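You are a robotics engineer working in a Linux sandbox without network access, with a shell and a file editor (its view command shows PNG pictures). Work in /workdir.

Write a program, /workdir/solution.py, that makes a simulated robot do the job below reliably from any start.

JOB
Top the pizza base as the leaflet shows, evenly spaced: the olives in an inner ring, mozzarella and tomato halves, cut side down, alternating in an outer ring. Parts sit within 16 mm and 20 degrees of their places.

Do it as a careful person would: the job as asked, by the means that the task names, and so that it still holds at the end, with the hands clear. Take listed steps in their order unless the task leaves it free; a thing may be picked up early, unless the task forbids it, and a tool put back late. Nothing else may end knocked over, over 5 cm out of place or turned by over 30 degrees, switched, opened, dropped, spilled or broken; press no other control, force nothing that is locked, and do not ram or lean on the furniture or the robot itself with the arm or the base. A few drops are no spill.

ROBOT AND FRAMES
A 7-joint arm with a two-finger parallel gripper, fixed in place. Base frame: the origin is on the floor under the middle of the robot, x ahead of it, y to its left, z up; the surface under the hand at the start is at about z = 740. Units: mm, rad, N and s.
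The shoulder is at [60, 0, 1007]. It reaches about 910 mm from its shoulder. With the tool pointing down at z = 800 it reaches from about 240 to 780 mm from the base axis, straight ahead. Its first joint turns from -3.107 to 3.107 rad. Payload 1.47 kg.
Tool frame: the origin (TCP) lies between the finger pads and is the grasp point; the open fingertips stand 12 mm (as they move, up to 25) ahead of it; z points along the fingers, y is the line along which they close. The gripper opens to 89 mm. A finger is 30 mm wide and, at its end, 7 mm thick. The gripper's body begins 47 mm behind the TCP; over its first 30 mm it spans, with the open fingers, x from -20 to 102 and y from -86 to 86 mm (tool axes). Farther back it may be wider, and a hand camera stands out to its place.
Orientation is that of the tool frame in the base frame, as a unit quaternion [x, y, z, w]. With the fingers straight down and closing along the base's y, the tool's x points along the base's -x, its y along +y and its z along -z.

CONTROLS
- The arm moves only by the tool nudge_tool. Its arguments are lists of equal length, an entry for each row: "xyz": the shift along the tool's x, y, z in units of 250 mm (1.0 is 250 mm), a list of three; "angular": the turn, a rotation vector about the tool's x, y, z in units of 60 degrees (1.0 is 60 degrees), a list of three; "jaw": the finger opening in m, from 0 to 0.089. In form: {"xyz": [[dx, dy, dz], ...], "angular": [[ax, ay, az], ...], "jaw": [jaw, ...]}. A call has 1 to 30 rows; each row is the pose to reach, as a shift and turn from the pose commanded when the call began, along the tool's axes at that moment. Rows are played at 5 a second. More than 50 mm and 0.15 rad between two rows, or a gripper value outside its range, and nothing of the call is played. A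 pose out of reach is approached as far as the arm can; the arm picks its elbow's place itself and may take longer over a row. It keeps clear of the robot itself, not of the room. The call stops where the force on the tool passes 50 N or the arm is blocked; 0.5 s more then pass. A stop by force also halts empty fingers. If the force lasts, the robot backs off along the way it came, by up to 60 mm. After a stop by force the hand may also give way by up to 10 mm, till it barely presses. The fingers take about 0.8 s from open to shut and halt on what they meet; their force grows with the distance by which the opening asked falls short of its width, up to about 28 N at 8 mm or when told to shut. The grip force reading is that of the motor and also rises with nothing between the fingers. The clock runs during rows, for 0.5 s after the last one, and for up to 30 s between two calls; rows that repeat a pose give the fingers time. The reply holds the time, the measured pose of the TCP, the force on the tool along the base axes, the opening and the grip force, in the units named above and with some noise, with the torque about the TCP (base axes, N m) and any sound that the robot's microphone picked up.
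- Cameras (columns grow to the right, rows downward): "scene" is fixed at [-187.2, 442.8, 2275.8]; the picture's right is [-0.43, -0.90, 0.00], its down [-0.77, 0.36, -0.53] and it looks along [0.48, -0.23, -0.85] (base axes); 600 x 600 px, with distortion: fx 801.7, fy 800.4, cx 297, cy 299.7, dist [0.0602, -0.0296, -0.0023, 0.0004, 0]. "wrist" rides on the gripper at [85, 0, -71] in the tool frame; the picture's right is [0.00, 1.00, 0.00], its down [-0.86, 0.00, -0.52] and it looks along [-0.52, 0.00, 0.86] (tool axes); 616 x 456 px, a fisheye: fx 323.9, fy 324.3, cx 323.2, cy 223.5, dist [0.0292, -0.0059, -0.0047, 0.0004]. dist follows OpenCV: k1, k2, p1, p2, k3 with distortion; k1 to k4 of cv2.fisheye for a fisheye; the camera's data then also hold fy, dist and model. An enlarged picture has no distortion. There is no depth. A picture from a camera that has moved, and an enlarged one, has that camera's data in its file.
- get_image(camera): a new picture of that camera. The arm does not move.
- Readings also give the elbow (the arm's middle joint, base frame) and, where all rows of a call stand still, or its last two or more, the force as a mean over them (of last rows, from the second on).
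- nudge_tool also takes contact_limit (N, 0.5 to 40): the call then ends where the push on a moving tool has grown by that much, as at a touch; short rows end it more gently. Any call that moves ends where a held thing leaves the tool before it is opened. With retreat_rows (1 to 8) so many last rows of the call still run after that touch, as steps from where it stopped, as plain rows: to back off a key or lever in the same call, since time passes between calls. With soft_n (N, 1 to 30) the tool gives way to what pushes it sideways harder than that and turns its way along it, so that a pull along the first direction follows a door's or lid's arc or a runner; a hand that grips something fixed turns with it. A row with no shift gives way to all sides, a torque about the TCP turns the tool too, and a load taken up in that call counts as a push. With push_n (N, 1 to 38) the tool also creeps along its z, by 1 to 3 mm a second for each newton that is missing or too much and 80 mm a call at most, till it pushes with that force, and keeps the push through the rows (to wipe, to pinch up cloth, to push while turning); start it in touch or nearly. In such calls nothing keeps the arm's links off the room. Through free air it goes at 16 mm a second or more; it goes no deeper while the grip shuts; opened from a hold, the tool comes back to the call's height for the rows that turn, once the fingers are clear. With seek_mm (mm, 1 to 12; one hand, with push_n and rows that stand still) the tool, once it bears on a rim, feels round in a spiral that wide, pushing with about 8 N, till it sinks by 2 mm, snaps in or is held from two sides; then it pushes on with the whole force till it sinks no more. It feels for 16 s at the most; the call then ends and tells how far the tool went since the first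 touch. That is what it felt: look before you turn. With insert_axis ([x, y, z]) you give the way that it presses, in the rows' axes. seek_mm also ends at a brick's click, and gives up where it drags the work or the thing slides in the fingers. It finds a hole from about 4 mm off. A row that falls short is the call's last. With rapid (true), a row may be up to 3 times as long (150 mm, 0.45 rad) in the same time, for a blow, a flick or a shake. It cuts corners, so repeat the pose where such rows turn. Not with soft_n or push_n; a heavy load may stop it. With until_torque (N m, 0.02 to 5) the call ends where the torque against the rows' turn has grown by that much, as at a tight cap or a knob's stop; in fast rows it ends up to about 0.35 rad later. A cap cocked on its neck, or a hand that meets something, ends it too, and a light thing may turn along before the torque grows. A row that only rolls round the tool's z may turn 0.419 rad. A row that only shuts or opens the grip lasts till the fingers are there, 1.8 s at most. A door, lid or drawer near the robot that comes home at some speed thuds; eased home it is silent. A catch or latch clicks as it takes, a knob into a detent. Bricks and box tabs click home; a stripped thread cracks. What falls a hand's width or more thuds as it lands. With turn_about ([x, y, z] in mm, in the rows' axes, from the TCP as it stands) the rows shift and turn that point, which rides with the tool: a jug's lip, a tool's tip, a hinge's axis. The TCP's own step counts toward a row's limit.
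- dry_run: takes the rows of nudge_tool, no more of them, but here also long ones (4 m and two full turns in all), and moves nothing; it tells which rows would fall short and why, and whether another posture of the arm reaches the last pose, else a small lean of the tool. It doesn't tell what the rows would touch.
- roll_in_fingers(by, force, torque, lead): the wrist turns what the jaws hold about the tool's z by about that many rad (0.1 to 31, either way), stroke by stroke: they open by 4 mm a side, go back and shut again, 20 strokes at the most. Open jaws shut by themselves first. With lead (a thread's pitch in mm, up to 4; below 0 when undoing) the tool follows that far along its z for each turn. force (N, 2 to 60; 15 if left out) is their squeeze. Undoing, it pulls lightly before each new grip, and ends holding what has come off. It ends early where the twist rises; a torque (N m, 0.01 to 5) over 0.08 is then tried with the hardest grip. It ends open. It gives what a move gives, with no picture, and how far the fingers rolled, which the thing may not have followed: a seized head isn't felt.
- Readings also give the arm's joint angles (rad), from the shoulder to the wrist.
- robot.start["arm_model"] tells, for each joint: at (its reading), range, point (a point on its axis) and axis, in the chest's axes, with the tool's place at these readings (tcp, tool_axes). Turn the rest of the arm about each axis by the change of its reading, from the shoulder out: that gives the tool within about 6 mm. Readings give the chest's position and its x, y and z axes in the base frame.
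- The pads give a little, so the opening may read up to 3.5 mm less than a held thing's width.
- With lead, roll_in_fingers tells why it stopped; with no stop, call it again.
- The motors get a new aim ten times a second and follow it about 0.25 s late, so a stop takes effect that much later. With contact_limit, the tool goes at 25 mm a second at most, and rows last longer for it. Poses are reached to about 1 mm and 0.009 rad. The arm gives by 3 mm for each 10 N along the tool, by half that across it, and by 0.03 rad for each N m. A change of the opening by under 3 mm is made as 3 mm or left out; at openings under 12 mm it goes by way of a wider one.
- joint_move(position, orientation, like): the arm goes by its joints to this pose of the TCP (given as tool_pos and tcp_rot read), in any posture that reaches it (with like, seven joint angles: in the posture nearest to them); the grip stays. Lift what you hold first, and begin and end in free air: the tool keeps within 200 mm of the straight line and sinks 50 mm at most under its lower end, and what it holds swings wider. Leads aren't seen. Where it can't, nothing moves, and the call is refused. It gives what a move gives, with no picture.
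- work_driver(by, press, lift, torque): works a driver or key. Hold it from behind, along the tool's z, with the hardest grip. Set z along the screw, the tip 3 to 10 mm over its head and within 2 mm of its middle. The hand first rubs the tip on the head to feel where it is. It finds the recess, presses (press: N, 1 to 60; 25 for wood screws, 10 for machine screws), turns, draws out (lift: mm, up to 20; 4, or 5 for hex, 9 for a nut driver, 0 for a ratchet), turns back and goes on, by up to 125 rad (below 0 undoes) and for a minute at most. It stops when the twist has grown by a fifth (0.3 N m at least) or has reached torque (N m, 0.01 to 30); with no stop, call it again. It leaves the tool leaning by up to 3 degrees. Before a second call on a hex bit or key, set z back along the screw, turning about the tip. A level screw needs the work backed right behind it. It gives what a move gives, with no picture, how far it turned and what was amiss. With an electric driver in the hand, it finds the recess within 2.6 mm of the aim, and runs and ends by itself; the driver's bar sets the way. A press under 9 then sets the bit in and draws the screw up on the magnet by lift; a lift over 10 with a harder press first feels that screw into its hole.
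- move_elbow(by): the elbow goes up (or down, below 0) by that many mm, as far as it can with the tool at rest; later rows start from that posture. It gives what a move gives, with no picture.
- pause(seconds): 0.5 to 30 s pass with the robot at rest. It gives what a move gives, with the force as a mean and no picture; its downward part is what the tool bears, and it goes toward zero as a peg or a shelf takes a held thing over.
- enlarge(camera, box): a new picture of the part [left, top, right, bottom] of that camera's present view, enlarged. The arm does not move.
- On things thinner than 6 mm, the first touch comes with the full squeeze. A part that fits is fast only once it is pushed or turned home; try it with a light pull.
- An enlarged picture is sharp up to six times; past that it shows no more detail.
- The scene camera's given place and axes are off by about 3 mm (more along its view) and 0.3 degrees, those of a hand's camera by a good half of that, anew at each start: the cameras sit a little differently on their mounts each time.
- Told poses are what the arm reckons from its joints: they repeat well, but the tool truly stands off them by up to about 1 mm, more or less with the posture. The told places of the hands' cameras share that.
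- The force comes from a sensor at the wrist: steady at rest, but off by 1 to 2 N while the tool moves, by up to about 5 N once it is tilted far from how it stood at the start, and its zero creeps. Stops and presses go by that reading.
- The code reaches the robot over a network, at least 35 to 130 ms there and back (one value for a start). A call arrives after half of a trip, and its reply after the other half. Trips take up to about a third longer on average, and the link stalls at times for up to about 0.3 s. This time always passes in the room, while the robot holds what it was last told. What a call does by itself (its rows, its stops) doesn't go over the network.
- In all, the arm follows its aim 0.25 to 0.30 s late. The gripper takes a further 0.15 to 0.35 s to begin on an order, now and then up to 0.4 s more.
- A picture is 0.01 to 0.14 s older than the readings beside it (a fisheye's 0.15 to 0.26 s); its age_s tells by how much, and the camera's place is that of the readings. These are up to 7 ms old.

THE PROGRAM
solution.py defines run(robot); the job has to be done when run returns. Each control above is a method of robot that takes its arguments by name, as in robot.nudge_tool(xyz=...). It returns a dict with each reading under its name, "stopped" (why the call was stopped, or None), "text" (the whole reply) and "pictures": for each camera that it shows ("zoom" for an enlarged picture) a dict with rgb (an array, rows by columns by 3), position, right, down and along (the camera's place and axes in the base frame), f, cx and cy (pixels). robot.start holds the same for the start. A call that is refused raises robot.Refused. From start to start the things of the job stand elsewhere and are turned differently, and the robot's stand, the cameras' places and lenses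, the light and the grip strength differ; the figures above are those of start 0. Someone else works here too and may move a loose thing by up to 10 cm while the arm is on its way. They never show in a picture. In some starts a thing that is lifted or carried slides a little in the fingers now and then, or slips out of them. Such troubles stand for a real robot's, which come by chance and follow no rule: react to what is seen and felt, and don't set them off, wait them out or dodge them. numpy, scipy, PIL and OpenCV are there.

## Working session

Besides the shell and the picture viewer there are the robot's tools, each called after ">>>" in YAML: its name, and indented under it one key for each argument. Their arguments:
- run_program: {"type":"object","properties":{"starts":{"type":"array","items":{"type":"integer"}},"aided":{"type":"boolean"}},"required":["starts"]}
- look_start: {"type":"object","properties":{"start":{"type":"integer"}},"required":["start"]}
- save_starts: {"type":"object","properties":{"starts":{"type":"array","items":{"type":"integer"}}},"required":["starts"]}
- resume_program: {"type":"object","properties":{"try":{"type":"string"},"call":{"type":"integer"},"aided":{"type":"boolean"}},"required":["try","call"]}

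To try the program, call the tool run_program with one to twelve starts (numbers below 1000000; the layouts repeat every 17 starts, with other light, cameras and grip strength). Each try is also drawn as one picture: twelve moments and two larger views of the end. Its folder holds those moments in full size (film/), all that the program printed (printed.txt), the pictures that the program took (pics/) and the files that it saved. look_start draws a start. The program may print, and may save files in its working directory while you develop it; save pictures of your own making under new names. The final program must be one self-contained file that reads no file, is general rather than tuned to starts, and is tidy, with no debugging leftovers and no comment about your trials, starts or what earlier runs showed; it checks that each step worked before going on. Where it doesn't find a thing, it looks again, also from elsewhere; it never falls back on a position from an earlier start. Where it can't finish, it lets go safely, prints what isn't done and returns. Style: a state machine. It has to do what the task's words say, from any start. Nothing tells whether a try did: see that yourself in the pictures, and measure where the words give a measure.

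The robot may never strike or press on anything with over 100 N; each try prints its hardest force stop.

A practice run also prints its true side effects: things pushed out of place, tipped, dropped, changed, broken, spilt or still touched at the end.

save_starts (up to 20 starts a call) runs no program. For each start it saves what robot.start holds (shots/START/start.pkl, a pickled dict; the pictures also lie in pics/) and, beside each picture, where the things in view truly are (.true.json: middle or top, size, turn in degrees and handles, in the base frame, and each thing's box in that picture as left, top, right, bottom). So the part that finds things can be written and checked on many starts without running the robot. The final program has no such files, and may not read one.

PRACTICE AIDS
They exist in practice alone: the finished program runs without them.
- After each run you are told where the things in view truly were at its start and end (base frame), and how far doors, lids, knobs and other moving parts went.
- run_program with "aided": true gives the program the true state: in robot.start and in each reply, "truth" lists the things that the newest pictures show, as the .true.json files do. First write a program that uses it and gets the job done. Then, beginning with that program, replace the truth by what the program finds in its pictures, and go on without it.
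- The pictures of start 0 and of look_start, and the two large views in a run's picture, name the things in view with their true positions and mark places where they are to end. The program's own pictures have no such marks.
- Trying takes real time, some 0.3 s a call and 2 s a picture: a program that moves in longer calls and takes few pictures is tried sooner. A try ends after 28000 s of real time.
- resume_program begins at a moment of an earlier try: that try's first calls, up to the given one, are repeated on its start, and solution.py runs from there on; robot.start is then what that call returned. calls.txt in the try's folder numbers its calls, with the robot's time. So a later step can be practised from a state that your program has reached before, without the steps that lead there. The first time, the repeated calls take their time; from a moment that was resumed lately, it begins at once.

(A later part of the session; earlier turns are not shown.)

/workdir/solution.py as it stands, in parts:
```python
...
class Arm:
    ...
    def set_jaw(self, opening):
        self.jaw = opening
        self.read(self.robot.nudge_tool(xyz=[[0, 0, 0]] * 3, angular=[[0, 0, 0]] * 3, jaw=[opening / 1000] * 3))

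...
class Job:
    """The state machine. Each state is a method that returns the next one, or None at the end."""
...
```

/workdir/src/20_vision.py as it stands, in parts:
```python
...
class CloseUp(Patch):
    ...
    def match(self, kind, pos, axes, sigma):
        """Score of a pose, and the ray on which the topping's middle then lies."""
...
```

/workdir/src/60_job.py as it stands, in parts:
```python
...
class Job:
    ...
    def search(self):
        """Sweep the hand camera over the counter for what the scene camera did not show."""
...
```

```bash
cd /workdir; cat > my/jawstat.py <<'E'
import re,sys,glob
rows=[]
for r in sys.argv[1:]:
    prev=None; w=None; kind=None
    for l in open(r+'/printed.txt'):
        m=re.match(r'\s+fit (\w+)',l)
        if m: kind=m.group(1)
        m=re.search(r' w ([\d.]+) m',l)
        if m: w=float(m.group(1)); n=0
        m=re.match(r'\s+#(\d+) t=([\d.]+) rows (\d+) lim (\S+) z=([\d.]+).*jaw ([\d.]+) gap ([\d.]+) sq ([\d.]+) ?(.*)',l)
        if m:
            cur=(int(m[1]),float(m[2]),float(m[6]),float(m[7]),float(m[8]),m[9][:40])
            if m[4]=='None' and prev and prev[0]==cur[0]-1 and cur[2]<prev[2]:
                n+=1
                rows.append((kind,w,n,prev[2],prev[3],cur[2],cur[3],cur[4],round(cur[1]-prev[1],1),cur[5],r[-10:],cur[0]))
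            prev=cur
for k in ('olive','mozzarella','tomato'):
    print('==',k)
    for x in sorted((x for x in rows if x[0]==k),key=lambda x:(round(x[1]/4),round(x[1]-x[5],1),x[7])):
        print('w %.1f short %.1f try %d from %.1f(%.1f) to %.1f step %.1f: gap %.1f (%+.1f) sq %.1f dt %.1f %s %s #%d'%(x[1],x[1]-x[5],x[2],x[3],x[4],x[5],x[3]-x[5],x[6],x[6]-x[5],x[7],x[8],x[9][17:],x[10],x[11]))
E
python3 my/jawstat.py runs/010* runs/011* > /tmp/js.txt; wc -l /tmp/js.txt; cut -c1-130 /tmp/js.txt | sed -n '1,95p'
```

```text
224 /tmp/js.txt
== olive
w 18.9 short 0.2 try 2 from 21.9(21.8) to 18.7 step 3.2: gap 18.7 (+0.0) sq 0.1 dt 1.3  011_start1 #143
w 18.9 short 0.2 try 2 from 21.9(21.5) to 18.7 step 3.2: gap 18.5 (-0.2) sq 0.1 dt 1.3  011_start2 #118
w 18.9 short 0.2 try 2 from 21.9(21.5) to 18.7 step 3.2: gap 18.8 (+0.1) sq 0.5 dt 1.2  011_start2 #85
w 19.0 short 0.3 try 2 from 22.4(22.7) to 18.7 step 3.7: gap 18.9 (+0.2) sq 0.3 dt 1.2  010_start3 #54
w 18.9 short 1.2 try 3 from 21.9(21.8) to 17.7 step 4.2: gap 17.9 (+0.2) sq 0.1 dt 1.5  011_start1 #145
w 18.9 short 1.2 try 1 from 20.9(20.7) to 17.7 step 3.2: gap 17.6 (-0.1) sq 0.1 dt 1.3  011_start1 #182
w 19.0 short 1.2 try 1 from 21.0(21.2) to 17.8 step 3.2: gap 18.8 (+1.0) sq 0.5 dt 1.2  011_start2 #54
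w 19.0 short 1.2 try 1 from 21.0(21.3) to 17.8 step 3.2: gap 18.8 (+1.0) sq 0.7 dt 1.3  011_start0 #52
w 19.0 short 1.2 try 1 from 21.0(21.1) to 17.8 step 3.2: gap 18.7 (+0.9) sq 0.7 dt 1.3  011_start1 #215
w 19.0 short 1.2 try 1 from 21.0(21.1) to 17.8 step 3.2: gap 18.7 (+0.9) sq 0.8 dt 1.3  011_start9 #52
w 18.9 short 1.2 try 1 from 20.9(21.1) to 17.7 step 3.2: gap 26.5 (+8.8) sq 0.9 dt 2.0  the held thing left th 011_start9 #137
w 19.0 short 1.2 try 1 from 21.0(20.7) to 17.8 step 3.2: gap 18.4 (+0.6) sq 0.9 dt 1.3  011_start9 #170
w 19.0 short 1.2 try 1 from 21.0(21.1) to 17.8 step 3.2: gap 18.7 (+0.9) sq 1.0 dt 1.3  011_start1 #81
w 18.9 short 1.2 try 3 from 21.9(21.5) to 17.7 step 4.2: gap 18.5 (+0.8) sq 1.1 dt 1.2  011_start2 #87
w 18.9 short 1.2 try 3 from 21.9(21.5) to 17.7 step 4.2: gap 18.0 (+0.3) sq 1.1 dt 1.2  011_start2 #120
w 19.0 short 1.2 try 1 from 21.0(21.3) to 17.8 step 3.2: gap 18.8 (+1.0) sq 1.3 dt 1.5  011_start0 #120
w 19.0 short 1.2 try 1 from 21.0(20.7) to 17.8 step 3.2: gap 18.4 (+0.6) sq 1.3 dt 1.2  011_start9 #81
w 19.0 short 1.2 try 1 from 21.0(20.7) to 17.8 step 3.2: gap 18.5 (+0.7) sq 1.6 dt 1.3  011_start0 #182
w 18.9 short 1.2 try 1 from 20.9(20.5) to 17.7 step 3.2: gap 18.5 (+0.8) sq 1.6 dt 1.2  011_start2 #25
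w 18.9 short 1.2 try 1 from 20.9(20.7) to 17.7 step 3.2: gap 18.3 (+0.6) sq 1.7 dt 1.2  011_start1 #110
w 18.9 short 1.2 try 1 from 20.9(20.7) to 17.7 step 3.2: gap 18.5 (+0.8) sq 1.8 dt 1.3  011_start0 #81
w 18.9 short 1.2 try 1 from 20.9(20.4) to 17.7 step 3.2: gap 18.5 (+0.8) sq 1.8 dt 1.3  011_start0 #151
w 18.9 short 1.2 try 1 from 20.9(20.3) to 17.7 step 3.2: gap 18.3 (+0.6) sq 1.9 dt 1.3  011_start1 #25
w 19.0 short 1.2 try 1 from 21.0(21.1) to 17.8 step 3.2: gap 18.3 (+0.5) sq 2.4 dt 1.3  011_start1 #54
w 18.9 short 1.2 try 1 from 20.9(21.3) to 17.7 step 3.2: gap 18.5 (+0.8) sq 2.5 dt 1.3  011_start0 #25
w 18.9 short 1.2 try 1 from 20.9(20.4) to 17.7 step 3.2: gap 18.4 (+0.7) sq 2.5 dt 1.3  011_start9 #25
w 18.9 short 1.2 try 1 from 20.9(21.1) to 17.7 step 3.2: gap 18.4 (+0.7) sq 2.7 dt 1.2  011_start9 #110
w 18.9 short 1.2 try 1 from 20.9(21.1) to 17.7 step 3.2: gap 16.8 (-0.9) sq 19.7 dt 1.3  011_start1 #141
w 18.9 short 1.2 try 1 from 20.9(21.2) to 17.7 step 3.2: gap 17.2 (-0.5) sq 20.7 dt 1.2  011_start2 #83
w 18.9 short 1.2 try 1 from 20.9(21.2) to 17.7 step 3.2: gap 17.2 (-0.5) sq 23.7 dt 1.2  011_start2 #116
w 19.0 short 1.8 try 2 from 21.0(21.6) to 17.2 step 3.8: gap 16.8 (-0.4) sq 0.1 dt 2.8  the held thing left th 011_start0 #122
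w 18.9 short 1.8 try 2 from 20.9(21.3) to 17.1 step 3.8: gap 18.5 (+1.4) sq 1.6 dt 1.7  011_start0 #83
w 18.9 short 1.8 try 2 from 20.9(21.4) to 17.1 step 3.8: gap 18.3 (+1.2) sq 1.8 dt 2.3  011_start1 #112
w 18.9 short 1.8 try 2 from 20.9(21.3) to 17.1 step 3.8: gap 18.5 (+1.4) sq 1.9 dt 1.5  011_start0 #153
w 18.9 short 1.8 try 2 from 20.9(21.2) to 17.1 step 3.8: gap 18.5 (+1.4) sq 2.0 dt 1.6  011_start2 #27
w 18.9 short 1.8 try 4 from 20.9(21.2) to 17.1 step 3.8: gap 18.5 (+1.4) sq 2.0 dt 1.7  011_start2 #89
w 18.9 short 1.8 try 4 from 20.9(21.2) to 17.1 step 3.8: gap 18.0 (+0.9) sq 2.1 dt 1.3  011_start2 #122
w 19.0 short 1.8 try 2 from 21.0(21.1) to 17.2 step 3.8: gap 18.4 (+1.2) sq 2.2 dt 1.4  011_start9 #83
w 19.0 short 1.8 try 2 from 21.0(21.3) to 17.2 step 3.8: gap 18.5 (+1.3) sq 2.4 dt 1.5  011_start0 #184
w 18.9 short 1.8 try 2 from 20.9(21.1) to 17.1 step 3.8: gap 18.3 (+1.2) sq 2.6 dt 1.7  011_start1 #27
w 18.9 short 2.2 try 4 from 20.9(21.1) to 16.7 step 4.2: gap 17.2 (+0.5) sq 0.1 dt 2.0  the held thing left th 011_start1 #147
w 18.9 short 2.2 try 2 from 20.9(20.4) to 16.7 step 4.2: gap 16.3 (-0.4) sq 0.2 dt 1.2  011_start9 #139
w 18.9 short 2.2 try 2 from 20.9(20.7) to 16.7 step 4.2: gap 17.2 (+0.5) sq 0.6 dt 1.6  011_start1 #184
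w 19.0 short 2.2 try 2 from 21.0(21.4) to 16.8 step 4.2: gap 18.3 (+1.5) sq 3.0 dt 1.5  011_start1 #217
w 19.0 short 2.2 try 2 from 21.0(21.4) to 16.8 step 4.2: gap 18.3 (+1.5) sq 3.5 dt 1.4  011_start1 #83
w 19.0 short 2.2 try 2 from 21.0(21.8) to 16.8 step 4.2: gap 18.0 (+1.2) sq 3.6 dt 1.6  011_start9 #54
w 19.0 short 2.2 try 2 from 21.0(21.5) to 16.8 step 4.2: gap 18.5 (+1.7) sq 3.7 dt 1.7  011_start2 #56
w 19.0 short 2.2 try 2 from 21.0(21.6) to 16.8 step 4.2: gap 18.5 (+1.7) sq 3.8 dt 1.7  011_start0 #54
w 19.0 short 2.2 try 2 from 21.0(21.1) to 16.8 step 4.2: gap 18.0 (+1.2) sq 3.8 dt 1.7  011_start9 #172
w 18.9 short 2.2 try 1 from 20.4(20.5) to 16.7 step 3.7: gap 18.2 (+1.5) sq 3.9 dt 1.2  010_start3 #145
w 19.0 short 2.2 try 1 from 20.5(20.8) to 16.8 step 3.7: gap 17.9 (+1.1) sq 3.9 dt 2.5  010_start3 #172
w 18.9 short 2.2 try 1 from 20.4(19.8) to 16.7 step 3.7: gap 17.9 (+1.2) sq 5.5 dt 1.2  010_start3 #110
w 19.0 short 2.2 try 1 from 20.5(19.8) to 16.8 step 3.7: gap 17.9 (+1.1) sq 6.6 dt 1.2  010_start3 #52
w 19.0 short 2.3 try 3 from 20.4(18.9) to 16.7 step 3.7: gap 17.9 (+1.2) sq 5.7 dt 1.6  010_start3 #56
w 18.9 short 2.4 try 3 from 20.3(19.9) to 16.5 step 3.8: gap 18.3 (+1.8) sq 2.8 dt 1.3  011_start1 #114
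w 18.9 short 2.4 try 3 from 20.3(21.3) to 16.5 step 3.8: gap 17.9 (+1.4) sq 3.9 dt 1.5  011_start0 #85
w 18.9 short 2.4 try 3 from 20.3(21.3) to 16.5 step 3.8: gap 17.9 (+1.4) sq 4.3 dt 1.7  011_start0 #155
w 19.0 short 2.8 try 3 from 20.4(20.7) to 16.2 step 4.2: gap 16.8 (+0.6) sq 2.0 dt 1.7  011_start0 #124
w 18.9 short 3.2 try 3 from 19.9(19.9) to 15.7 step 4.2: gap 25.4 (+9.7) sq 0.1 dt 2.3  011_start1 #186
w 18.9 short 3.2 try 5 from 19.9(19.9) to 15.7 step 4.2: gap 16.8 (+1.1) sq 1.3 dt 2.4  the held thing left th 011_start1 #149
w 18.9 short 3.2 try 3 from 19.9(19.7) to 15.7 step 4.2: gap 16.3 (+0.6) sq 1.7 dt 1.2  011_start9 #141
w 18.9 short 3.8 try 6 from 18.9(19.5) to 15.1 step 3.8: gap 16.4 (+1.3) sq 3.0 dt 1.7  011_start1 #151
w 18.9 short 3.8 try 4 from 18.9(19.0) to 15.1 step 3.8: gap 16.0 (+0.9) sq 3.0 dt 1.7  011_start9 #143
w 18.9 short 4.2 try 4 from 18.9(19.1) to 14.7 step 4.2: gap 16.4 (+1.7) sq 4.1 dt 1.7  011_start1 #188
w 25.0 short 0.2 try 2 from 28.0(28.5) to 24.8 step 3.2: gap 24.8 (+0.0) sq 0.9 dt 1.2  011_start2 #180
w 25.1 short 1.2 try 1 from 27.1(26.8) to 23.9 step 3.2: gap 24.8 (+0.9) sq 1.0 dt 1.3  011_start2 #149
w 25.0 short 1.2 try 3 from 28.0(27.5) to 23.8 step 4.2: gap 24.5 (+0.7) sq 1.2 dt 1.7  011_start2 #182
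w 25.0 short 1.2 try 1 from 27.0(27.2) to 23.8 step 3.2: gap 24.5 (+0.7) sq 1.5 dt 1.2  011_start2 #217
w 25.0 short 1.2 try 1 from 27.0(26.5) to 23.8 step 3.2: gap 24.5 (+0.7) sq 1.7 dt 1.3  011_start2 #252
w 25.0 short 1.2 try 1 from 27.0(27.2) to 23.8 step 3.2: gap 23.5 (-0.3) sq 19.2 dt 1.2  011_start2 #178
w 25.0 short 1.8 try 2 from 27.0(27.5) to 23.2 step 3.8: gap 24.5 (+1.3) sq 1.4 dt 1.5  011_start2 #219
w 25.0 short 1.8 try 4 from 27.0(27.2) to 23.2 step 3.8: gap 24.5 (+1.3) sq 1.5 dt 1.6  011_start2 #184
w 25.0 short 1.8 try 2 from 27.0(27.2) to 23.2 step 3.8: gap 24.5 (+1.3) sq 1.9 dt 1.4  011_start2 #254
w 25.1 short 2.2 try 1 from 26.6(26.9) to 22.9 step 3.7: gap 24.3 (+1.4) sq 3.5 dt 1.6  010_start3 #25
w 25.2 short 2.2 try 1 from 26.7(26.9) to 23.0 step 3.7: gap 24.3 (+1.3) sq 3.7 dt 1.2  010_start3 #83
w 25.1 short 2.2 try 2 from 27.1(27.5) to 22.9 step 4.2: gap 24.5 (+1.6) sq 4.2 dt 1.6  011_start2 #151
w 25.0 short 2.4 try 5 from 26.4(27.2) to 22.6 step 3.8: gap 24.0 (+1.4) sq 3.4 dt 1.6  011_start2 #186
w 25.0 short 2.4 try 3 from 26.4(27.2) to 22.6 step 3.8: gap 24.0 (+1.4) sq 3.6 dt 1.6  011_start2 #221
w 25.0 short 2.4 try 3 from 26.4(27.2) to 22.6 step 3.8: gap 24.0 (+1.4) sq 4.3 dt 1.6  011_start2 #256
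== mozzarella
w 29.5 short 1.2 try 1 from 31.5(31.6) to 28.3 step 3.2: gap 28.1 (-0.2) sq 0.1 dt 1.3  011_start1 #338
w 29.4 short 1.2 try 1 from 31.4(30.9) to 28.2 step 3.2: gap 27.9 (-0.3) sq 0.1 dt 1.2  011_start9 #287
w 29.2 short 1.2 try 1 from 31.2(31.3) to 28.0 step 3.2: gap 37.7 (+9.7) sq 0.1 dt 2.0  the held thing left th 011_start9 #380
w 29.4 short 1.2 try 1 from 31.4(31.6) to 28.2 step 3.2: gap 28.1 (-0.1) sq 0.2 dt 1.3  011_start1 #274
w 28.7 short 1.2 try 1 from 30.7(30.5) to 27.5 step 3.2: gap 28.0 (+0.5) sq 0.3 dt 1.3  011_start0 #269
w 29.5 short 1.2 try 1 from 31.5(30.8) to 28.3 step 3.2: gap 28.8 (+0.5) sq 0.3 dt 1.3  011_start0 #338
w 29.4 short 1.2 try 1 from 31.4(31.2) to 28.2 step 3.2: gap 28.9 (+0.7) sq 0.4 dt 1.3  011_start1 #371
w 29.5 short 1.2 try 1 from 31.5(31.3) to 28.3 step 3.2: gap 28.6 (+0.3) sq 0.6 dt 1.3  011_start9 #258
w 29.4 short 1.2 try 1 from 31.4(30.8) to 28.2 step 3.2: gap 28.5 (+0.3) sq 0.8 dt 1.2  011_start1 #307
w 29.5 short 1.2 try 1 from 31.5(31.3) to 28.3 step 3.2: gap 28.9 (+0.6) sq 0.8 dt 1.3  011_start9 #318
w 29.3 short 1.2 try 1 from 31.3(31.3) to 28.1 step 3.2: gap 28.9 (+0.8) sq 1.1 dt 1.8  011_start9 #229
w 28.9 short 1.2 try 1 from 30.9(30.3) to 27.7 step 3.2: gap 28.6 (+0.9) sq 1.2 dt 1.3  011_start9 #349
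w 28.9 short 1.2 try 1 from 30.9(30.4) to 27.7 step 3.2: gap 28.5 (+0.8) sq 1.4 dt 1.3  011_start1 #402
w 29.2 short 1.2 try 1 from 31.2(31.1) to 28.0 step 3.2: gap 28.8 (+0.8) sq 1.5 dt 1.3  011_start0 #367
```

```bash
cut -c1-130 /tmp/js.txt | sed -n '96,224p'
```

```text
w 29.6 short 1.2 try 1 from 31.6(31.9) to 28.4 step 3.2: gap 28.8 (+0.4) sq 1.9 dt 1.3  011_start0 #240
w 28.5 short 1.2 try 1 from 30.5(30.0) to 27.3 step 3.2: gap 28.3 (+1.0) sq 2.4 dt 1.2  011_start0 #311
w 28.2 short 1.2 try 1 from 30.2(29.7) to 27.0 step 3.2: gap 28.3 (+1.3) sq 3.0 dt 1.3  011_start0 #213
w 28.1 short 1.2 try 1 from 30.1(29.6) to 26.9 step 3.2: gap 28.6 (+1.7) sq 3.1 dt 1.3  011_start9 #202
w 27.9 short 1.2 try 1 from 29.9(29.2) to 26.7 step 3.2: gap 28.5 (+1.8) sq 3.2 dt 1.3  011_start1 #247
w 28.9 short 1.8 try 2 from 30.9(31.2) to 27.1 step 3.8: gap 28.5 (+1.4) sq 0.9 dt 1.4  011_start1 #404
w 29.3 short 1.8 try 2 from 31.3(31.6) to 27.5 step 3.8: gap 28.9 (+1.4) sq 2.0 dt 1.6  011_start9 #231
w 28.9 short 1.8 try 2 from 30.9(31.3) to 27.1 step 3.8: gap 28.6 (+1.5) sq 2.0 dt 1.7  011_start9 #351
w 29.6 short 1.8 try 2 from 31.6(31.6) to 27.8 step 3.8: gap 28.8 (+1.0) sq 2.4 dt 1.3  011_start0 #242
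w 29.2 short 1.8 try 2 from 31.2(31.6) to 27.4 step 3.8: gap 28.3 (+0.9) sq 3.2 dt 2.1  the held thing left th 011_start0 #369
w 28.7 short 2.2 try 2 from 30.7(30.8) to 26.5 step 4.2: gap 27.2 (+0.7) sq 0.1 dt 2.2  the held thing left th 011_start0 #271
w 29.4 short 2.2 try 2 from 31.4(31.6) to 27.2 step 4.2: gap 36.3 (+9.1) sq 0.1 dt 2.0  the held thing left th 011_start1 #373
w 29.5 short 2.2 try 2 from 31.5(30.8) to 27.3 step 4.2: gap 27.7 (+0.4) sq 1.2 dt 1.3  011_start1 #340
w 29.4 short 2.2 try 2 from 31.4(30.8) to 27.2 step 4.2: gap 28.1 (+0.9) sq 1.3 dt 1.3  011_start1 #276
w 29.5 short 2.2 try 1 from 31.0(31.4) to 27.3 step 3.7: gap 28.2 (+0.9) sq 1.5 dt 1.6  010_start3 #228
w 29.4 short 2.2 try 2 from 31.4(31.2) to 27.2 step 4.2: gap 28.5 (+1.3) sq 1.5 dt 1.7  011_start1 #309
w 29.4 short 2.2 try 2 from 31.4(30.9) to 27.2 step 4.2: gap 27.5 (+0.3) sq 1.5 dt 1.3  011_start9 #289
w 29.2 short 2.2 try 2 from 31.2(30.9) to 27.0 step 4.2: gap 27.9 (+0.9) sq 1.6 dt 1.2  011_start9 #382
w 29.5 short 2.2 try 2 from 31.5(31.6) to 27.3 step 4.2: gap 28.6 (+1.3) sq 1.7 dt 1.5  011_start9 #320
w 29.5 short 2.2 try 2 from 31.5(31.6) to 27.3 step 4.2: gap 28.6 (+1.3) sq 2.0 dt 1.7  011_start9 #260
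w 29.5 short 2.2 try 2 from 31.5(31.6) to 27.3 step 4.2: gap 28.3 (+1.0) sq 2.3 dt 1.5  011_start0 #340
w 29.6 short 2.2 try 1 from 31.1(30.7) to 27.4 step 3.7: gap 28.5 (+1.1) sq 2.4 dt 1.2  010_start3 #338
w 29.2 short 2.2 try 1 from 30.7(30.7) to 27.0 step 3.7: gap 28.5 (+1.5) sq 3.2 dt 1.2  010_start3 #311
w 28.9 short 2.2 try 1 from 30.4(30.7) to 26.7 step 3.7: gap 28.5 (+1.8) sq 4.5 dt 1.7  010_start3 #284
w 28.3 short 2.2 try 1 from 29.8(30.1) to 26.1 step 3.7: gap 28.2 (+2.1) sq 5.9 dt 1.2  010_start3 #201
w 28.1 short 2.2 try 1 from 29.6(28.8) to 25.9 step 3.7: gap 27.5 (+1.6) sq 6.0 dt 1.2  010_start3 #257
w 29.4 short 2.8 try 3 from 30.4(30.4) to 26.6 step 3.8: gap 27.7 (+1.1) sq 1.6 dt 1.7  011_start1 #278
w 29.5 short 2.8 try 3 from 30.5(30.4) to 26.7 step 3.8: gap 27.7 (+1.0) sq 1.8 dt 1.3  011_start1 #342
w 29.4 short 2.8 try 3 from 30.4(30.3) to 26.6 step 3.8: gap 27.5 (+0.9) sq 2.1 dt 1.2  011_start9 #291
w 29.2 short 2.8 try 3 from 30.2(30.3) to 26.4 step 3.8: gap 27.5 (+1.1) sq 2.3 dt 1.7  011_start9 #384
w 29.4 short 2.8 try 3 from 30.4(31.2) to 26.6 step 3.8: gap 28.1 (+1.5) sq 2.6 dt 2.0  011_start1 #311
w 29.5 short 2.8 try 3 from 30.5(31.3) to 26.7 step 3.8: gap 27.9 (+1.2) sq 3.5 dt 1.7  011_start9 #322
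w 28.9 short 2.8 try 3 from 30.3(30.8) to 26.1 step 4.2: gap 28.1 (+2.0) sq 3.9 dt 1.7  011_start1 #406
w 28.7 short 3.2 try 3 from 29.7(29.1) to 25.5 step 4.2: gap 26.3 (+0.8) sq 1.8 dt 1.3  011_start0 #273
w 29.4 short 3.2 try 3 from 30.4(30.0) to 26.2 step 4.2: gap 28.1 (+1.9) sq 3.7 dt 1.3  011_start1 #375
w 29.5 short 3.4 try 4 from 29.9(30.4) to 26.1 step 3.8: gap 27.7 (+1.6) sq 2.1 dt 1.7  011_start1 #344
w 29.4 short 3.4 try 4 from 29.8(30.4) to 26.0 step 3.8: gap 27.3 (+1.3) sq 3.2 dt 1.7  011_start1 #280
w 29.5 short 3.5 try 2 from 29.7(30.7) to 26.0 step 3.7: gap 27.5 (+1.5) sq 4.0 dt 1.6  010_start3 #230
w 28.7 short 3.8 try 4 from 28.7(29.1) to 24.9 step 3.8: gap 26.3 (+1.4) sq 2.6 dt 1.7  011_start0 #275
== tomato
w 26.2 short -0.3 try 2 from 30.2(30.4) to 26.5 step 3.7: gap 27.2 (+0.7) sq 1.7 dt 1.2  010_start3 #450
w 26.3 short -0.2 try 2 from 30.2(30.1) to 26.5 step 3.7: gap 26.9 (+0.4) sq 1.4 dt 1.2  010_start3 #482
w 26.2 short 0.2 try 2 from 29.2(28.8) to 26.0 step 3.2: gap 26.0 (+0.0) sq 0.1 dt 1.3  011_start0 #811
w 26.2 short 0.8 try 3 from 28.6(28.8) to 25.4 step 3.2: gap 25.5 (+0.1) sq 0.0 dt 1.3  011_start0 #746
w 26.2 short 0.8 try 3 from 28.6(28.5) to 25.4 step 3.2: gap 25.4 (+0.0) sq 0.0 dt 1.3  011_start1 #924
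w 26.2 short 0.8 try 3 from 29.1(30.1) to 25.4 step 3.7: gap 26.2 (+0.8) sq 3.9 dt 1.4  010_start3 #452
w 26.3 short 1.1 try 3 from 28.9(29.4) to 25.2 step 3.7: gap 26.2 (+1.0) sq 3.5 dt 1.6  010_start3 #484
w 26.2 short 1.2 try 3 from 29.2(28.8) to 25.0 step 4.2: gap 24.9 (-0.1) sq 0.0 dt 1.4  011_start0 #813
w 26.2 short 1.2 try 1 from 28.2(28.5) to 25.0 step 3.2: gap 25.7 (+0.7) sq 0.0 dt 1.3  011_start1 #1170
w 26.4 short 1.2 try 1 from 28.4(28.0) to 25.2 step 3.2: gap 25.2 (+0.0) sq 0.1 dt 1.3  011_start0 #782
w 26.1 short 1.2 try 1 from 28.1(28.1) to 24.9 step 3.2: gap 25.4 (+0.5) sq 0.1 dt 1.3  011_start1 #1098
w 26.1 short 1.2 try 1 from 28.1(28.1) to 24.9 step 3.2: gap 25.0 (+0.1) sq 0.1 dt 1.3  011_start1 #1134
w 26.3 short 1.2 try 1 from 28.3(28.5) to 25.1 step 3.2: gap 26.1 (+1.0) sq 0.4 dt 2.0  the held thing left th 011_start1 #489
w 26.1 short 1.2 try 1 from 28.1(28.1) to 24.9 step 3.2: gap 25.7 (+0.8) sq 0.7 dt 1.3  011_start1 #962
w 26.1 short 1.2 try 1 from 28.1(28.0) to 24.9 step 3.2: gap 25.5 (+0.6) sq 1.0 dt 1.3  011_start0 #691
w 26.2 short 1.2 try 1 from 28.2(28.5) to 25.0 step 3.2: gap 26.1 (+1.1) sq 1.2 dt 2.2  the held thing left th 011_start1 #609
w 26.1 short 1.2 try 1 from 28.1(28.5) to 24.9 step 3.2: gap 25.0 (+0.1) sq 1.3 dt 1.3  011_start1 #1062
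w 26.3 short 1.2 try 1 from 28.3(28.0) to 25.1 step 3.2: gap 25.5 (+0.4) sq 1.3 dt 1.3  011_start2 #371
w 26.2 short 1.2 try 1 from 28.2(27.9) to 25.0 step 3.2: gap 25.5 (+0.5) sq 1.3 dt 1.3  011_start9 #592
w 26.2 short 1.2 try 1 from 28.2(28.0) to 25.0 step 3.2: gap 25.5 (+0.5) sq 1.5 dt 1.3  011_start0 #742
w 26.2 short 1.2 try 1 from 28.2(28.1) to 25.0 step 3.2: gap 25.7 (+0.7) sq 1.5 dt 1.3  011_start1 #920
w 26.2 short 1.2 try 1 from 28.2(28.1) to 25.0 step 3.2: gap 26.1 (+1.1) sq 1.5 dt 1.3  011_start1 #1028
w 26.2 short 1.2 try 1 from 28.2(28.5) to 25.0 step 3.2: gap 26.1 (+1.1) sq 1.9 dt 1.3  011_start1 #724
w 26.1 short 1.2 try 1 from 28.1(28.5) to 24.9 step 3.2: gap 26.9 (+2.0) sq 1.9 dt 1.3  011_start1 #854
w 26.2 short 1.2 try 1 from 28.2(28.5) to 25.0 step 3.2: gap 26.1 (+1.1) sq 2.1 dt 1.3  011_start1 #790
w 26.2 short 1.2 try 1 from 28.2(28.6) to 25.0 step 3.2: gap 26.5 (+1.5) sq 2.1 dt 1.3  011_start9 #543
w 26.2 short 1.2 try 1 from 28.2(28.1) to 25.0 step 3.2: gap 26.5 (+1.5) sq 2.2 dt 1.3  011_start1 #547
w 26.2 short 1.2 try 1 from 28.2(28.1) to 25.0 step 3.2: gap 26.1 (+1.1) sq 2.2 dt 1.3  011_start1 #822
w 26.4 short 1.2 try 1 from 28.4(28.6) to 25.2 step 3.2: gap 26.5 (+1.3) sq 2.2 dt 1.3  011_start9 #440
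w 26.2 short 1.2 try 1 from 28.2(28.1) to 25.0 step 3.2: gap 26.5 (+1.5) sq 2.3 dt 1.3  011_start1 #671
w 26.1 short 1.2 try 1 from 28.1(28.1) to 24.9 step 3.2: gap 26.5 (+1.6) sq 2.4 dt 1.2  011_start1 #692
w 26.2 short 1.2 try 1 from 28.2(27.7) to 25.0 step 3.2: gap 26.1 (+1.1) sq 2.4 dt 1.3  011_start1 #996
w 27.0 short 1.2 try 1 from 29.0(29.2) to 25.8 step 3.2: gap 26.9 (+1.1) sq 2.4 dt 1.3  011_start9 #522
w 26.3 short 1.2 try 1 from 28.3(28.0) to 25.1 step 3.2: gap 26.0 (+0.9) sq 2.5 dt 1.3  011_start0 #479
w 26.2 short 1.2 try 1 from 28.2(27.9) to 25.0 step 3.2: gap 26.5 (+1.5) sq 2.6 dt 1.2  011_start9 #571
w 26.1 short 1.2 try 1 from 28.1(28.6) to 24.9 step 3.2: gap 26.5 (+1.6) sq 2.7 dt 1.2  011_start9 #413
w 26.3 short 1.2 try 1 from 28.3(28.0) to 25.1 step 3.2: gap 26.3 (+1.2) sq 2.8 dt 1.3  011_start0 #452
w 26.1 short 1.2 try 1 from 28.1(27.7) to 24.9 step 3.2: gap 26.5 (+1.6) sq 2.9 dt 1.3  011_start1 #435
w 26.1 short 1.2 try 1 from 28.1(27.7) to 24.9 step 3.2: gap 26.5 (+1.6) sq 2.9 dt 1.3  011_start1 #578
w 26.4 short 1.2 try 1 from 28.4(28.6) to 25.2 step 3.2: gap 26.5 (+1.3) sq 2.9 dt 1.3  011_start9 #494
w 26.1 short 1.2 try 1 from 28.1(28.5) to 24.9 step 3.2: gap 26.1 (+1.2) sq 3.0 dt 1.3  011_start1 #758
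w 26.2 short 1.2 try 1 from 28.2(28.9) to 25.0 step 3.2: gap 26.5 (+1.5) sq 3.0 dt 1.2  011_start1 #888
w 26.3 short 1.2 try 1 from 28.3(28.6) to 25.1 step 3.2: gap 26.5 (+1.4) sq 3.0 dt 1.3  011_start9 #467
w 26.1 short 1.2 try 1 from 28.1(28.1) to 24.9 step 3.2: gap 26.9 (+2.0) sq 3.1 dt 1.5  011_start1 #462
w 26.1 short 1.2 try 1 from 28.1(27.7) to 24.9 step 3.2: gap 26.3 (+1.4) sq 3.7 dt 1.3  011_start0 #425
w 26.2 short 1.2 try 1 from 28.2(28.3) to 25.0 step 3.2: gap 26.3 (+1.3) sq 3.7 dt 1.2  011_start0 #714
w 26.1 short 1.2 try 1 from 28.1(28.5) to 24.9 step 3.2: gap 26.5 (+1.6) sq 3.8 dt 1.3  011_start1 #642
w 26.1 short 1.2 try 1 from 28.1(28.3) to 24.9 step 3.2: gap 26.0 (+1.1) sq 4.0 dt 1.3  011_start0 #398
w 26.2 short 1.2 try 1 from 28.2(28.5) to 25.0 step 3.2: gap 26.5 (+1.5) sq 4.0 dt 1.3  011_start1 #520
w 26.2 short 1.2 try 1 from 28.2(28.0) to 25.0 step 3.2: gap 25.2 (+0.2) sq 7.9 dt 1.3  011_start0 #809
w 26.2 short 1.8 try 4 from 28.6(28.8) to 24.4 step 4.2: gap 24.9 (+0.5) sq 0.1 dt 1.7  011_start0 #748
w 26.2 short 1.8 try 4 from 28.6(28.5) to 24.4 step 4.2: gap 25.0 (+0.6) sq 0.8 dt 1.2  011_start1 #926
w 26.1 short 1.8 try 2 from 28.1(28.1) to 24.3 step 3.8: gap 25.0 (+0.7) sq 1.2 dt 1.3  011_start1 #1064
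w 26.3 short 1.8 try 2 from 28.3(28.5) to 24.5 step 3.8: gap 25.5 (+1.0) sq 1.6 dt 1.4  011_start2 #373
w 26.2 short 1.8 try 2 from 28.2(28.9) to 24.4 step 3.8: gap 25.5 (+1.1) sq 2.5 dt 1.6  011_start9 #594
w 26.2 short 1.8 try 2 from 28.2(28.9) to 24.4 step 3.8: gap 25.7 (+1.3) sq 3.0 dt 1.7  011_start1 #611
w 26.2 short 1.8 try 2 from 28.2(28.9) to 24.4 step 3.8: gap 25.7 (+1.3) sq 3.7 dt 1.7  011_start1 #1030
w 26.2 short 1.8 try 2 from 28.2(29.2) to 24.4 step 3.8: gap 26.1 (+1.7) sq 4.0 dt 1.7  011_start1 #726
w 26.1 short 1.8 try 2 from 28.1(26.9) to 24.3 step 3.8: gap 26.5 (+2.2) sq 5.1 dt 1.8  011_start1 #856
w 26.2 short 1.8 try 2 from 28.2(28.9) to 24.4 step 3.8: gap 22.6 (-1.8) sq 16.9 dt 2.0  011_start1 #922
w 26.2 short 1.8 try 2 from 28.2(28.8) to 24.4 step 3.8: gap 22.1 (-2.3) sq 18.4 dt 2.3  the held thing left th 011_start0 #744
w 26.4 short 2.2 try 2 from 28.4(28.0) to 24.2 step 4.2: gap 24.1 (-0.1) sq 0.0 dt 1.3  011_start0 #784
w 26.1 short 2.2 try 2 from 28.1(28.5) to 23.9 step 4.2: gap 33.1 (+9.2) sq 0.5 dt 2.1  the held thing left th 011_start1 #1100
w 26.1 short 2.2 try 2 from 28.1(28.1) to 23.9 step 4.2: gap 24.6 (+0.7) sq 1.1 dt 1.3  011_start1 #1136
w 26.2 short 2.2 try 4 from 28.2(28.0) to 24.0 step 4.2: gap 24.4 (+0.4) sq 1.3 dt 1.3  011_start0 #815
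w 26.2 short 2.2 try 2 from 28.2(28.5) to 24.0 step 4.2: gap 28.9 (+4.9) sq 1.3 dt 2.3  the held thing left th 011_start1 #1172
w 26.3 short 2.2 try 2 from 28.3(28.5) to 24.1 step 4.2: gap 25.4 (+1.3) sq 1.9 dt 2.2  011_start1 #491
w 26.1 short 2.2 try 2 from 28.1(28.5) to 23.9 step 4.2: gap 25.0 (+1.1) sq 2.7 dt 1.7  011_start1 #964
w 26.4 short 2.2 try 1 from 27.9(28.2) to 24.2 step 3.7: gap 25.6 (+1.4) sq 3.2 dt 1.2  010_start3 #367
w 26.1 short 2.2 try 2 from 28.1(28.3) to 23.9 step 4.2: gap 24.9 (+1.0) sq 3.4 dt 1.6  011_start0 #693
w 26.4 short 2.2 try 1 from 27.9(28.2) to 24.2 step 3.7: gap 25.9 (+1.7) sq 3.8 dt 1.2  010_start3 #512
w 26.2 short 2.2 try 1 from 27.7(27.2) to 24.0 step 3.7: gap 25.6 (+1.6) sq 5.9 dt 1.2  010_start3 #394
w 26.2 short 2.2 try 1 from 27.7(27.5) to 24.0 step 3.7: gap 25.6 (+1.6) sq 5.9 dt 1.9  010_start3 #421
w 26.3 short 2.2 try 1 from 27.8(28.2) to 24.1 step 3.7: gap 25.9 (+1.8) sq 7.4 dt 1.6  010_start3 #480
w 26.2 short 2.2 try 1 from 27.7(28.2) to 24.0 step 3.7: gap 25.9 (+1.9) sq 7.5 dt 1.4  010_start3 #448
w 26.1 short 2.4 try 3 from 27.5(27.7) to 23.7 step 3.8: gap 25.0 (+1.3) sq 2.6 dt 1.2  011_start1 #1066
w 26.3 short 2.4 try 3 from 27.7(28.5) to 23.9 step 3.8: gap 25.2 (+1.3) sq 3.4 dt 1.6  011_start2 #375
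w 26.2 short 2.8 try 5 from 27.6(27.7) to 23.4 step 4.2: gap 23.5 (+0.1) sq 0.0 dt 1.5  011_start0 #750
w 26.2 short 2.8 try 5 from 27.6(27.7) to 23.4 step 4.2: gap 26.1 (+2.7) sq 1.6 dt 2.3  the held thing left th 011_start1 #928
w 26.2 short 2.8 try 5 from 27.2(27.2) to 23.4 step 3.8: gap 24.4 (+1.0) sq 1.7 dt 1.2  011_start0 #817
w 26.1 short 2.8 try 3 from 27.1(27.3) to 23.3 step 3.8: gap 24.6 (+1.3) sq 2.0 dt 1.7  011_start1 #1138
w 26.2 short 2.8 try 3 from 27.2(27.7) to 23.4 step 3.8: gap 25.0 (+1.6) sq 2.2 dt 1.7  011_start1 #1174
w 26.3 short 2.8 try 3 from 27.3(28.1) to 23.5 step 3.8: gap 25.0 (+1.5) sq 3.8 dt 1.9  011_start1 #493
w 26.4 short 3.2 try 3 from 27.4(27.2) to 23.2 step 4.2: gap 23.5 (+0.3) sq 1.5 dt 1.3  011_start0 #786
w 26.1 short 3.2 try 3 from 27.1(27.7) to 22.9 step 4.2: gap 24.2 (+1.3) sq 3.1 dt 1.5  011_start1 #1102
w 26.2 short 3.4 try 6 from 26.6(26.9) to 22.8 step 3.8: gap 23.8 (+1.0) sq 1.5 dt 1.4  011_start1 #930
w 26.2 short 3.4 try 6 from 26.6(26.9) to 22.8 step 3.8: gap 24.1 (+1.3) sq 2.5 dt 1.5  011_start0 #819
w 26.2 short 3.8 try 6 from 26.6(26.9) to 22.4 step 4.2: gap 23.2 (+0.8) sq 0.7 dt 1.7  011_start0 #752
w 26.4 short 3.8 try 4 from 26.4(26.3) to 22.6 step 3.8: gap 23.2 (+0.6) sq 2.2 dt 1.3  011_start0 #788
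```

```bash
cd /workdir; cat > my/exp_jaw.py <<'E'


def run(robot):
    job = Job(robot); arm = job.arm
    state = job.begin
    def poll(n):
        out = []
        for _ in range(n):
            r = robot.dry_run(xyz=[[0,0,0]], angular=[[0,0,0]], jaw=[arm.jaw/1000])
            if 'finger_gap' not in r: r = robot.pause(seconds=0.5)
            out.append((r['time_s'], r['finger_gap'], r['finger_force']))
        return out
    def close(op, rows, tag):
        t0 = poll(1)[0]
        arm.jaw = op
        r = robot.nudge_tool(xyz=[[0,0,0]]*rows, angular=[[0,0,0]]*rows, jaw=[op/1000]*rows)
        p = [(r['time_s'], r['finger_gap'], r['finger_force'])] + poll(12)
        print(tag, 'from %.1f to %.1f' % (t0[1], op), (r['stopped'] or '')[:50], ' '.join('%.1f:%.1f/%.1f' % (t - t0[0], g, f) for t, g, f in p))
        return r
    done = 0
    def grip(width):
        print(robot.dry_run(xyz=[[0,0,0]], angular=[[0,0,0]], jaw=[arm.jaw/1000]).keys())
        for short in (2.4, 2.4, 2.8, 2.0, 2.4, 1.6, 1.6, 1.2, 1.2, 1.2, 1.2, 1.2, 1.2, 1.2, 1.2, 2.4):
            arm.set_jaw(width + 2.5)
            r = close(width - short, 1, 'short %.1f' % short)
        print(r['text'])
        return True
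    arm.grip = grip
    while job.picks < 2 or state != job.carry:
        state = state()
E
cat src/*.py my/exp_jaw.py > solution.py; python3 -c "import solution"
```

```text
(no output)
```

>>> run_program:
  starts: [2]
  aided: true

```text
start 2: the program ran to its end; ended at 663 s after 947 calls; force stops 0; side effects: topping olive4 is still touched; picture: runs/012_start2/film.png
truly, at the start (base frame, mm): pizza base middle [605.0, -70.0, 764.0], turned -90.0 degrees; black olive middle [577.0, -289.0, 767.0], turned -90.0 degrees; black olive middle [573.0, -348.0, 767.0], turned -23.0 degrees; black olive middle [577.0, -409.0, 767.0], turned 44.0 degrees; black olive middle [633.0, -291.0, 767.0], turned 111.0 degrees; black olive middle [637.0, -352.0, 767.0], turned 178.0 degrees; black olive middle [634.0, -409.0, 767.0], turned -115.0 degrees; mozzarella ball middle [655.0, 270.0, 769.0], turned -90.0 degrees; mozzarella ball middle [651.0, 212.0, 769.0], turned -23.0 degrees; mozzarella ball middle [655.0, 151.0, 769.0], turned 44.0 degrees; mozzarella ball middle [711.0, 269.0, 769.0], turned 111.0 degrees; mozzarella ball middle [715.0, 208.0, 769.0], turned 178.0 degrees; mozzarella ball middle [711.0, 151.0, 769.0], turned -115.0 degrees; cherry tomato half middle [504.0, 209.0, 768.0], turned 101.0 degrees; cherry tomato half middle [431.0, 229.0, 756.0], turned 24.0 degrees; cherry tomato half middle [411.0, 145.0, 750.0], turned -133.0 degrees
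truly, at the end (base frame, mm): pizza base middle [605.0, -70.0, 764.0], turned -90.0 degrees; black olive middle [577.0, -289.0, 767.0], turned -90.0 degrees; black olive middle [573.0, -348.0, 767.0], turned -23.0 degrees; black olive middle [577.0, -409.0, 767.0], turned 44.0 degrees; black olive middle [633.0, -291.0, 767.0], turned 111.0 degrees; black olive middle [637.0, -350.0, 777.0], turned 177.0 degrees; black olive middle [644.0, -91.0, 774.0], turned -30.0 degrees; mozzarella ball middle [655.0, 270.0, 769.0], turned -90.0 degrees; mozzarella ball middle [651.0, 212.0, 769.0], turned -23.0 degrees; mozzarella ball middle [655.0, 151.0, 769.0], turned 44.0 degrees; mozzarella ball middle [711.0, 269.0, 769.0], turned 111.0 degrees; mozzarella ball middle [715.0, 208.0, 769.0], turned 178.0 degrees; mozzarella ball middle [711.0, 151.0, 769.0], turned -115.0 degrees; cherry tomato half middle [504.0, 209.0, 768.0], turned 101.0 degrees; cherry tomato half middle [430.0, 229.0, 756.0], turned 22.0 degrees; cherry tomato half middle [411.0, 145.0, 750.0], turned -133.0 degrees
.6
short 1.6 from 21.2 to 17.4  1.4:18.5/2.3 2.6:18.5/1.7 3.8:18.5/2.5 5.0:18.5/3.0 6.2:18.5/2.2 7.4:18.5/2.3 8.6:18.5/2.5 9.8:18.5/2.4 11.0:18.5/2.3 12.2:18.5/2.6 13.4:18.5/2.1 14.6:18.5/2.5 15.8:18.5/2.4
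short 1.2 from 21.2 to 17.8  1.4:18.5/3.1 2.6:18.5/2.7 3.8:18.5/1.9 5.0:18.5/2.3 6.2:18.5/2.8 7.4:18.5/2.4 8.6:18.5/2.4 9.8:18.5/2.0 11.0:18.5/1.9 12.2:18.5/2.3 13.4:18.5/2.0 14.6:18.5/2.9 15.8:18.5/2.5
short 1.2 from 21.2 to 17.8  1.3:18.5/1.8 2.5:18.5/2.3 3.8:18.5/2.3 5.0:18.5/2.5 6.2:18.5/1.8 7.4:18.5/2.2 8.6:18.5/2.0 9.8:18.5/2.1 11.0:18.5/2.1 12.2:18.5/2.3 13.4:18.5/1.7 14.6:18.5/2.7 15.8:18.5/2.1
short 1.2 from 21.2 to 17.8  1.4:18.5/2.2 2.6:18.5/1.9 3.8:18.5/2.2 5.0:18.5/2.0 6.2:18.5/2.4 7.4:18.5/2.5 8.6:18.5/2.3 9.8:18.5/2.1 11.0:18.5/2.4 12.3:18.5/2.2 13.4:18.5/2.5 14.7:18.5/2.6 15.8:18.5/2.1
short 1.2 from 21.2 to 17.8  1.4:18.5/1.9 2.6:18.5/2.3 3.8:18.5/2.8 5.0:18.5/2.6 6.2:18.5/2.1 7.4:18.5/2.0 8.6:18.5/2.5 9.8:18.5/1.7 11.0:18.5/2.7 12.2:18.5/2.4 13.4:18.5/2.3 14.6:18.5/2.1 15.8:18.5/2.4
short 1.2 from 21.2 to 17.8  1.4:18.5/2.5 2.6:18.5/2.3 3.8:18.5/3.0 5.0:18.5/2.3 6.2:18.5/2.2 7.4:18.5/2.4 8.6:18.5/2.6 9.8:18.5/1.7 11.0:18.5/2.5 12.2:18.5/2.6 13.4:18.5/2.0 14.7:18.5/2.4 15.8:18.5/1.7
short 1.2 from 21.2 to 17.8  1.4:18.5/2.8 2.6:18.5/2.3 3.8:18.5/2.4 5.0:18.5/2.1 6.2:18.5/2.4 7.4:18.5/2.4 8.6:18.5/2.1 9.9:18.5/2.0 11.1:18.5/2.9 12.3:18.5/2.5 13.5:18.5/2.0 14.7:18.5/2.3 15.9:18.5/3.0
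short 1.2 from 21.2 to 17.8  1.3:18.5/1.8 2.5:18.5/1.9 3.7:18.5/2.5 4.9:18.5/2.2 6.1:18.5/2.2 7.3:18.5/2.2 8.5:18.5/2.1 9.7:18.5/2.0 11.0:18.5/2.3 12.1:18.5/2.3 13.4:18.5/2.4 14.6:18.5/2.2 15.8:18.5/2.3
short 1.2 from 21.2 to 17.8  1.4:18.5/1.7 2.6:18.5/1.9 3.8:18.5/2.9 5.0:18.5/1.9 6.2:18.5/3.0 7.4:18.5/2.5 8.6:18.5/2.1 9.8:18.5/2.4 11.0:18.5/2.1 12.2:18.5/2.4 13.4:18.5/2.4 14.6:18.5/2.2 15.8:18.5/2.7
short 2.4 from 21.2 to 16.6  1.2:18.5/3.5 2.4:18.5/3.9 3.6:18.5/3.7 4.8:18.5/4.4 6.0:18.5/4.5 7.2:18.5/4.0 8.4:18.5/3.9 9.6:18.5/3.8 10.8:18.5/4.1 12.0:18.5/4.1 13.2:18.5/3.9 14.4:18.5/3.9 15.6:18.5/4.3
time_s: 647.1
tool_pos: [638.6, -348.9, 785.9]
tcp_rot: [1.0, -0.023, 0.0, 0.002]
ft_force: [-0.4, -0.5, 0.0]
mean force: [-0.49, -0.27, -0.04]
wrist_torque: [0.06, -0.06, 0.01]
finger_gap: 18.5
finger_force: 3.5
joint angles: [-0.464, 0.93, -0.124, 1.182, 0.112, 1.035, -0.55]
elbow: [294.9, -124.9, 1140.8]
joints allow a turn about the tool's z of: [3.84, -2.793]
chest position: [-0.1, 0.1, 1006.9]
chest axes: [[1.0, 0.0, 0.0], [0.0, 1.0, 0.0], [0.0, 0.0, 1.0]]
```

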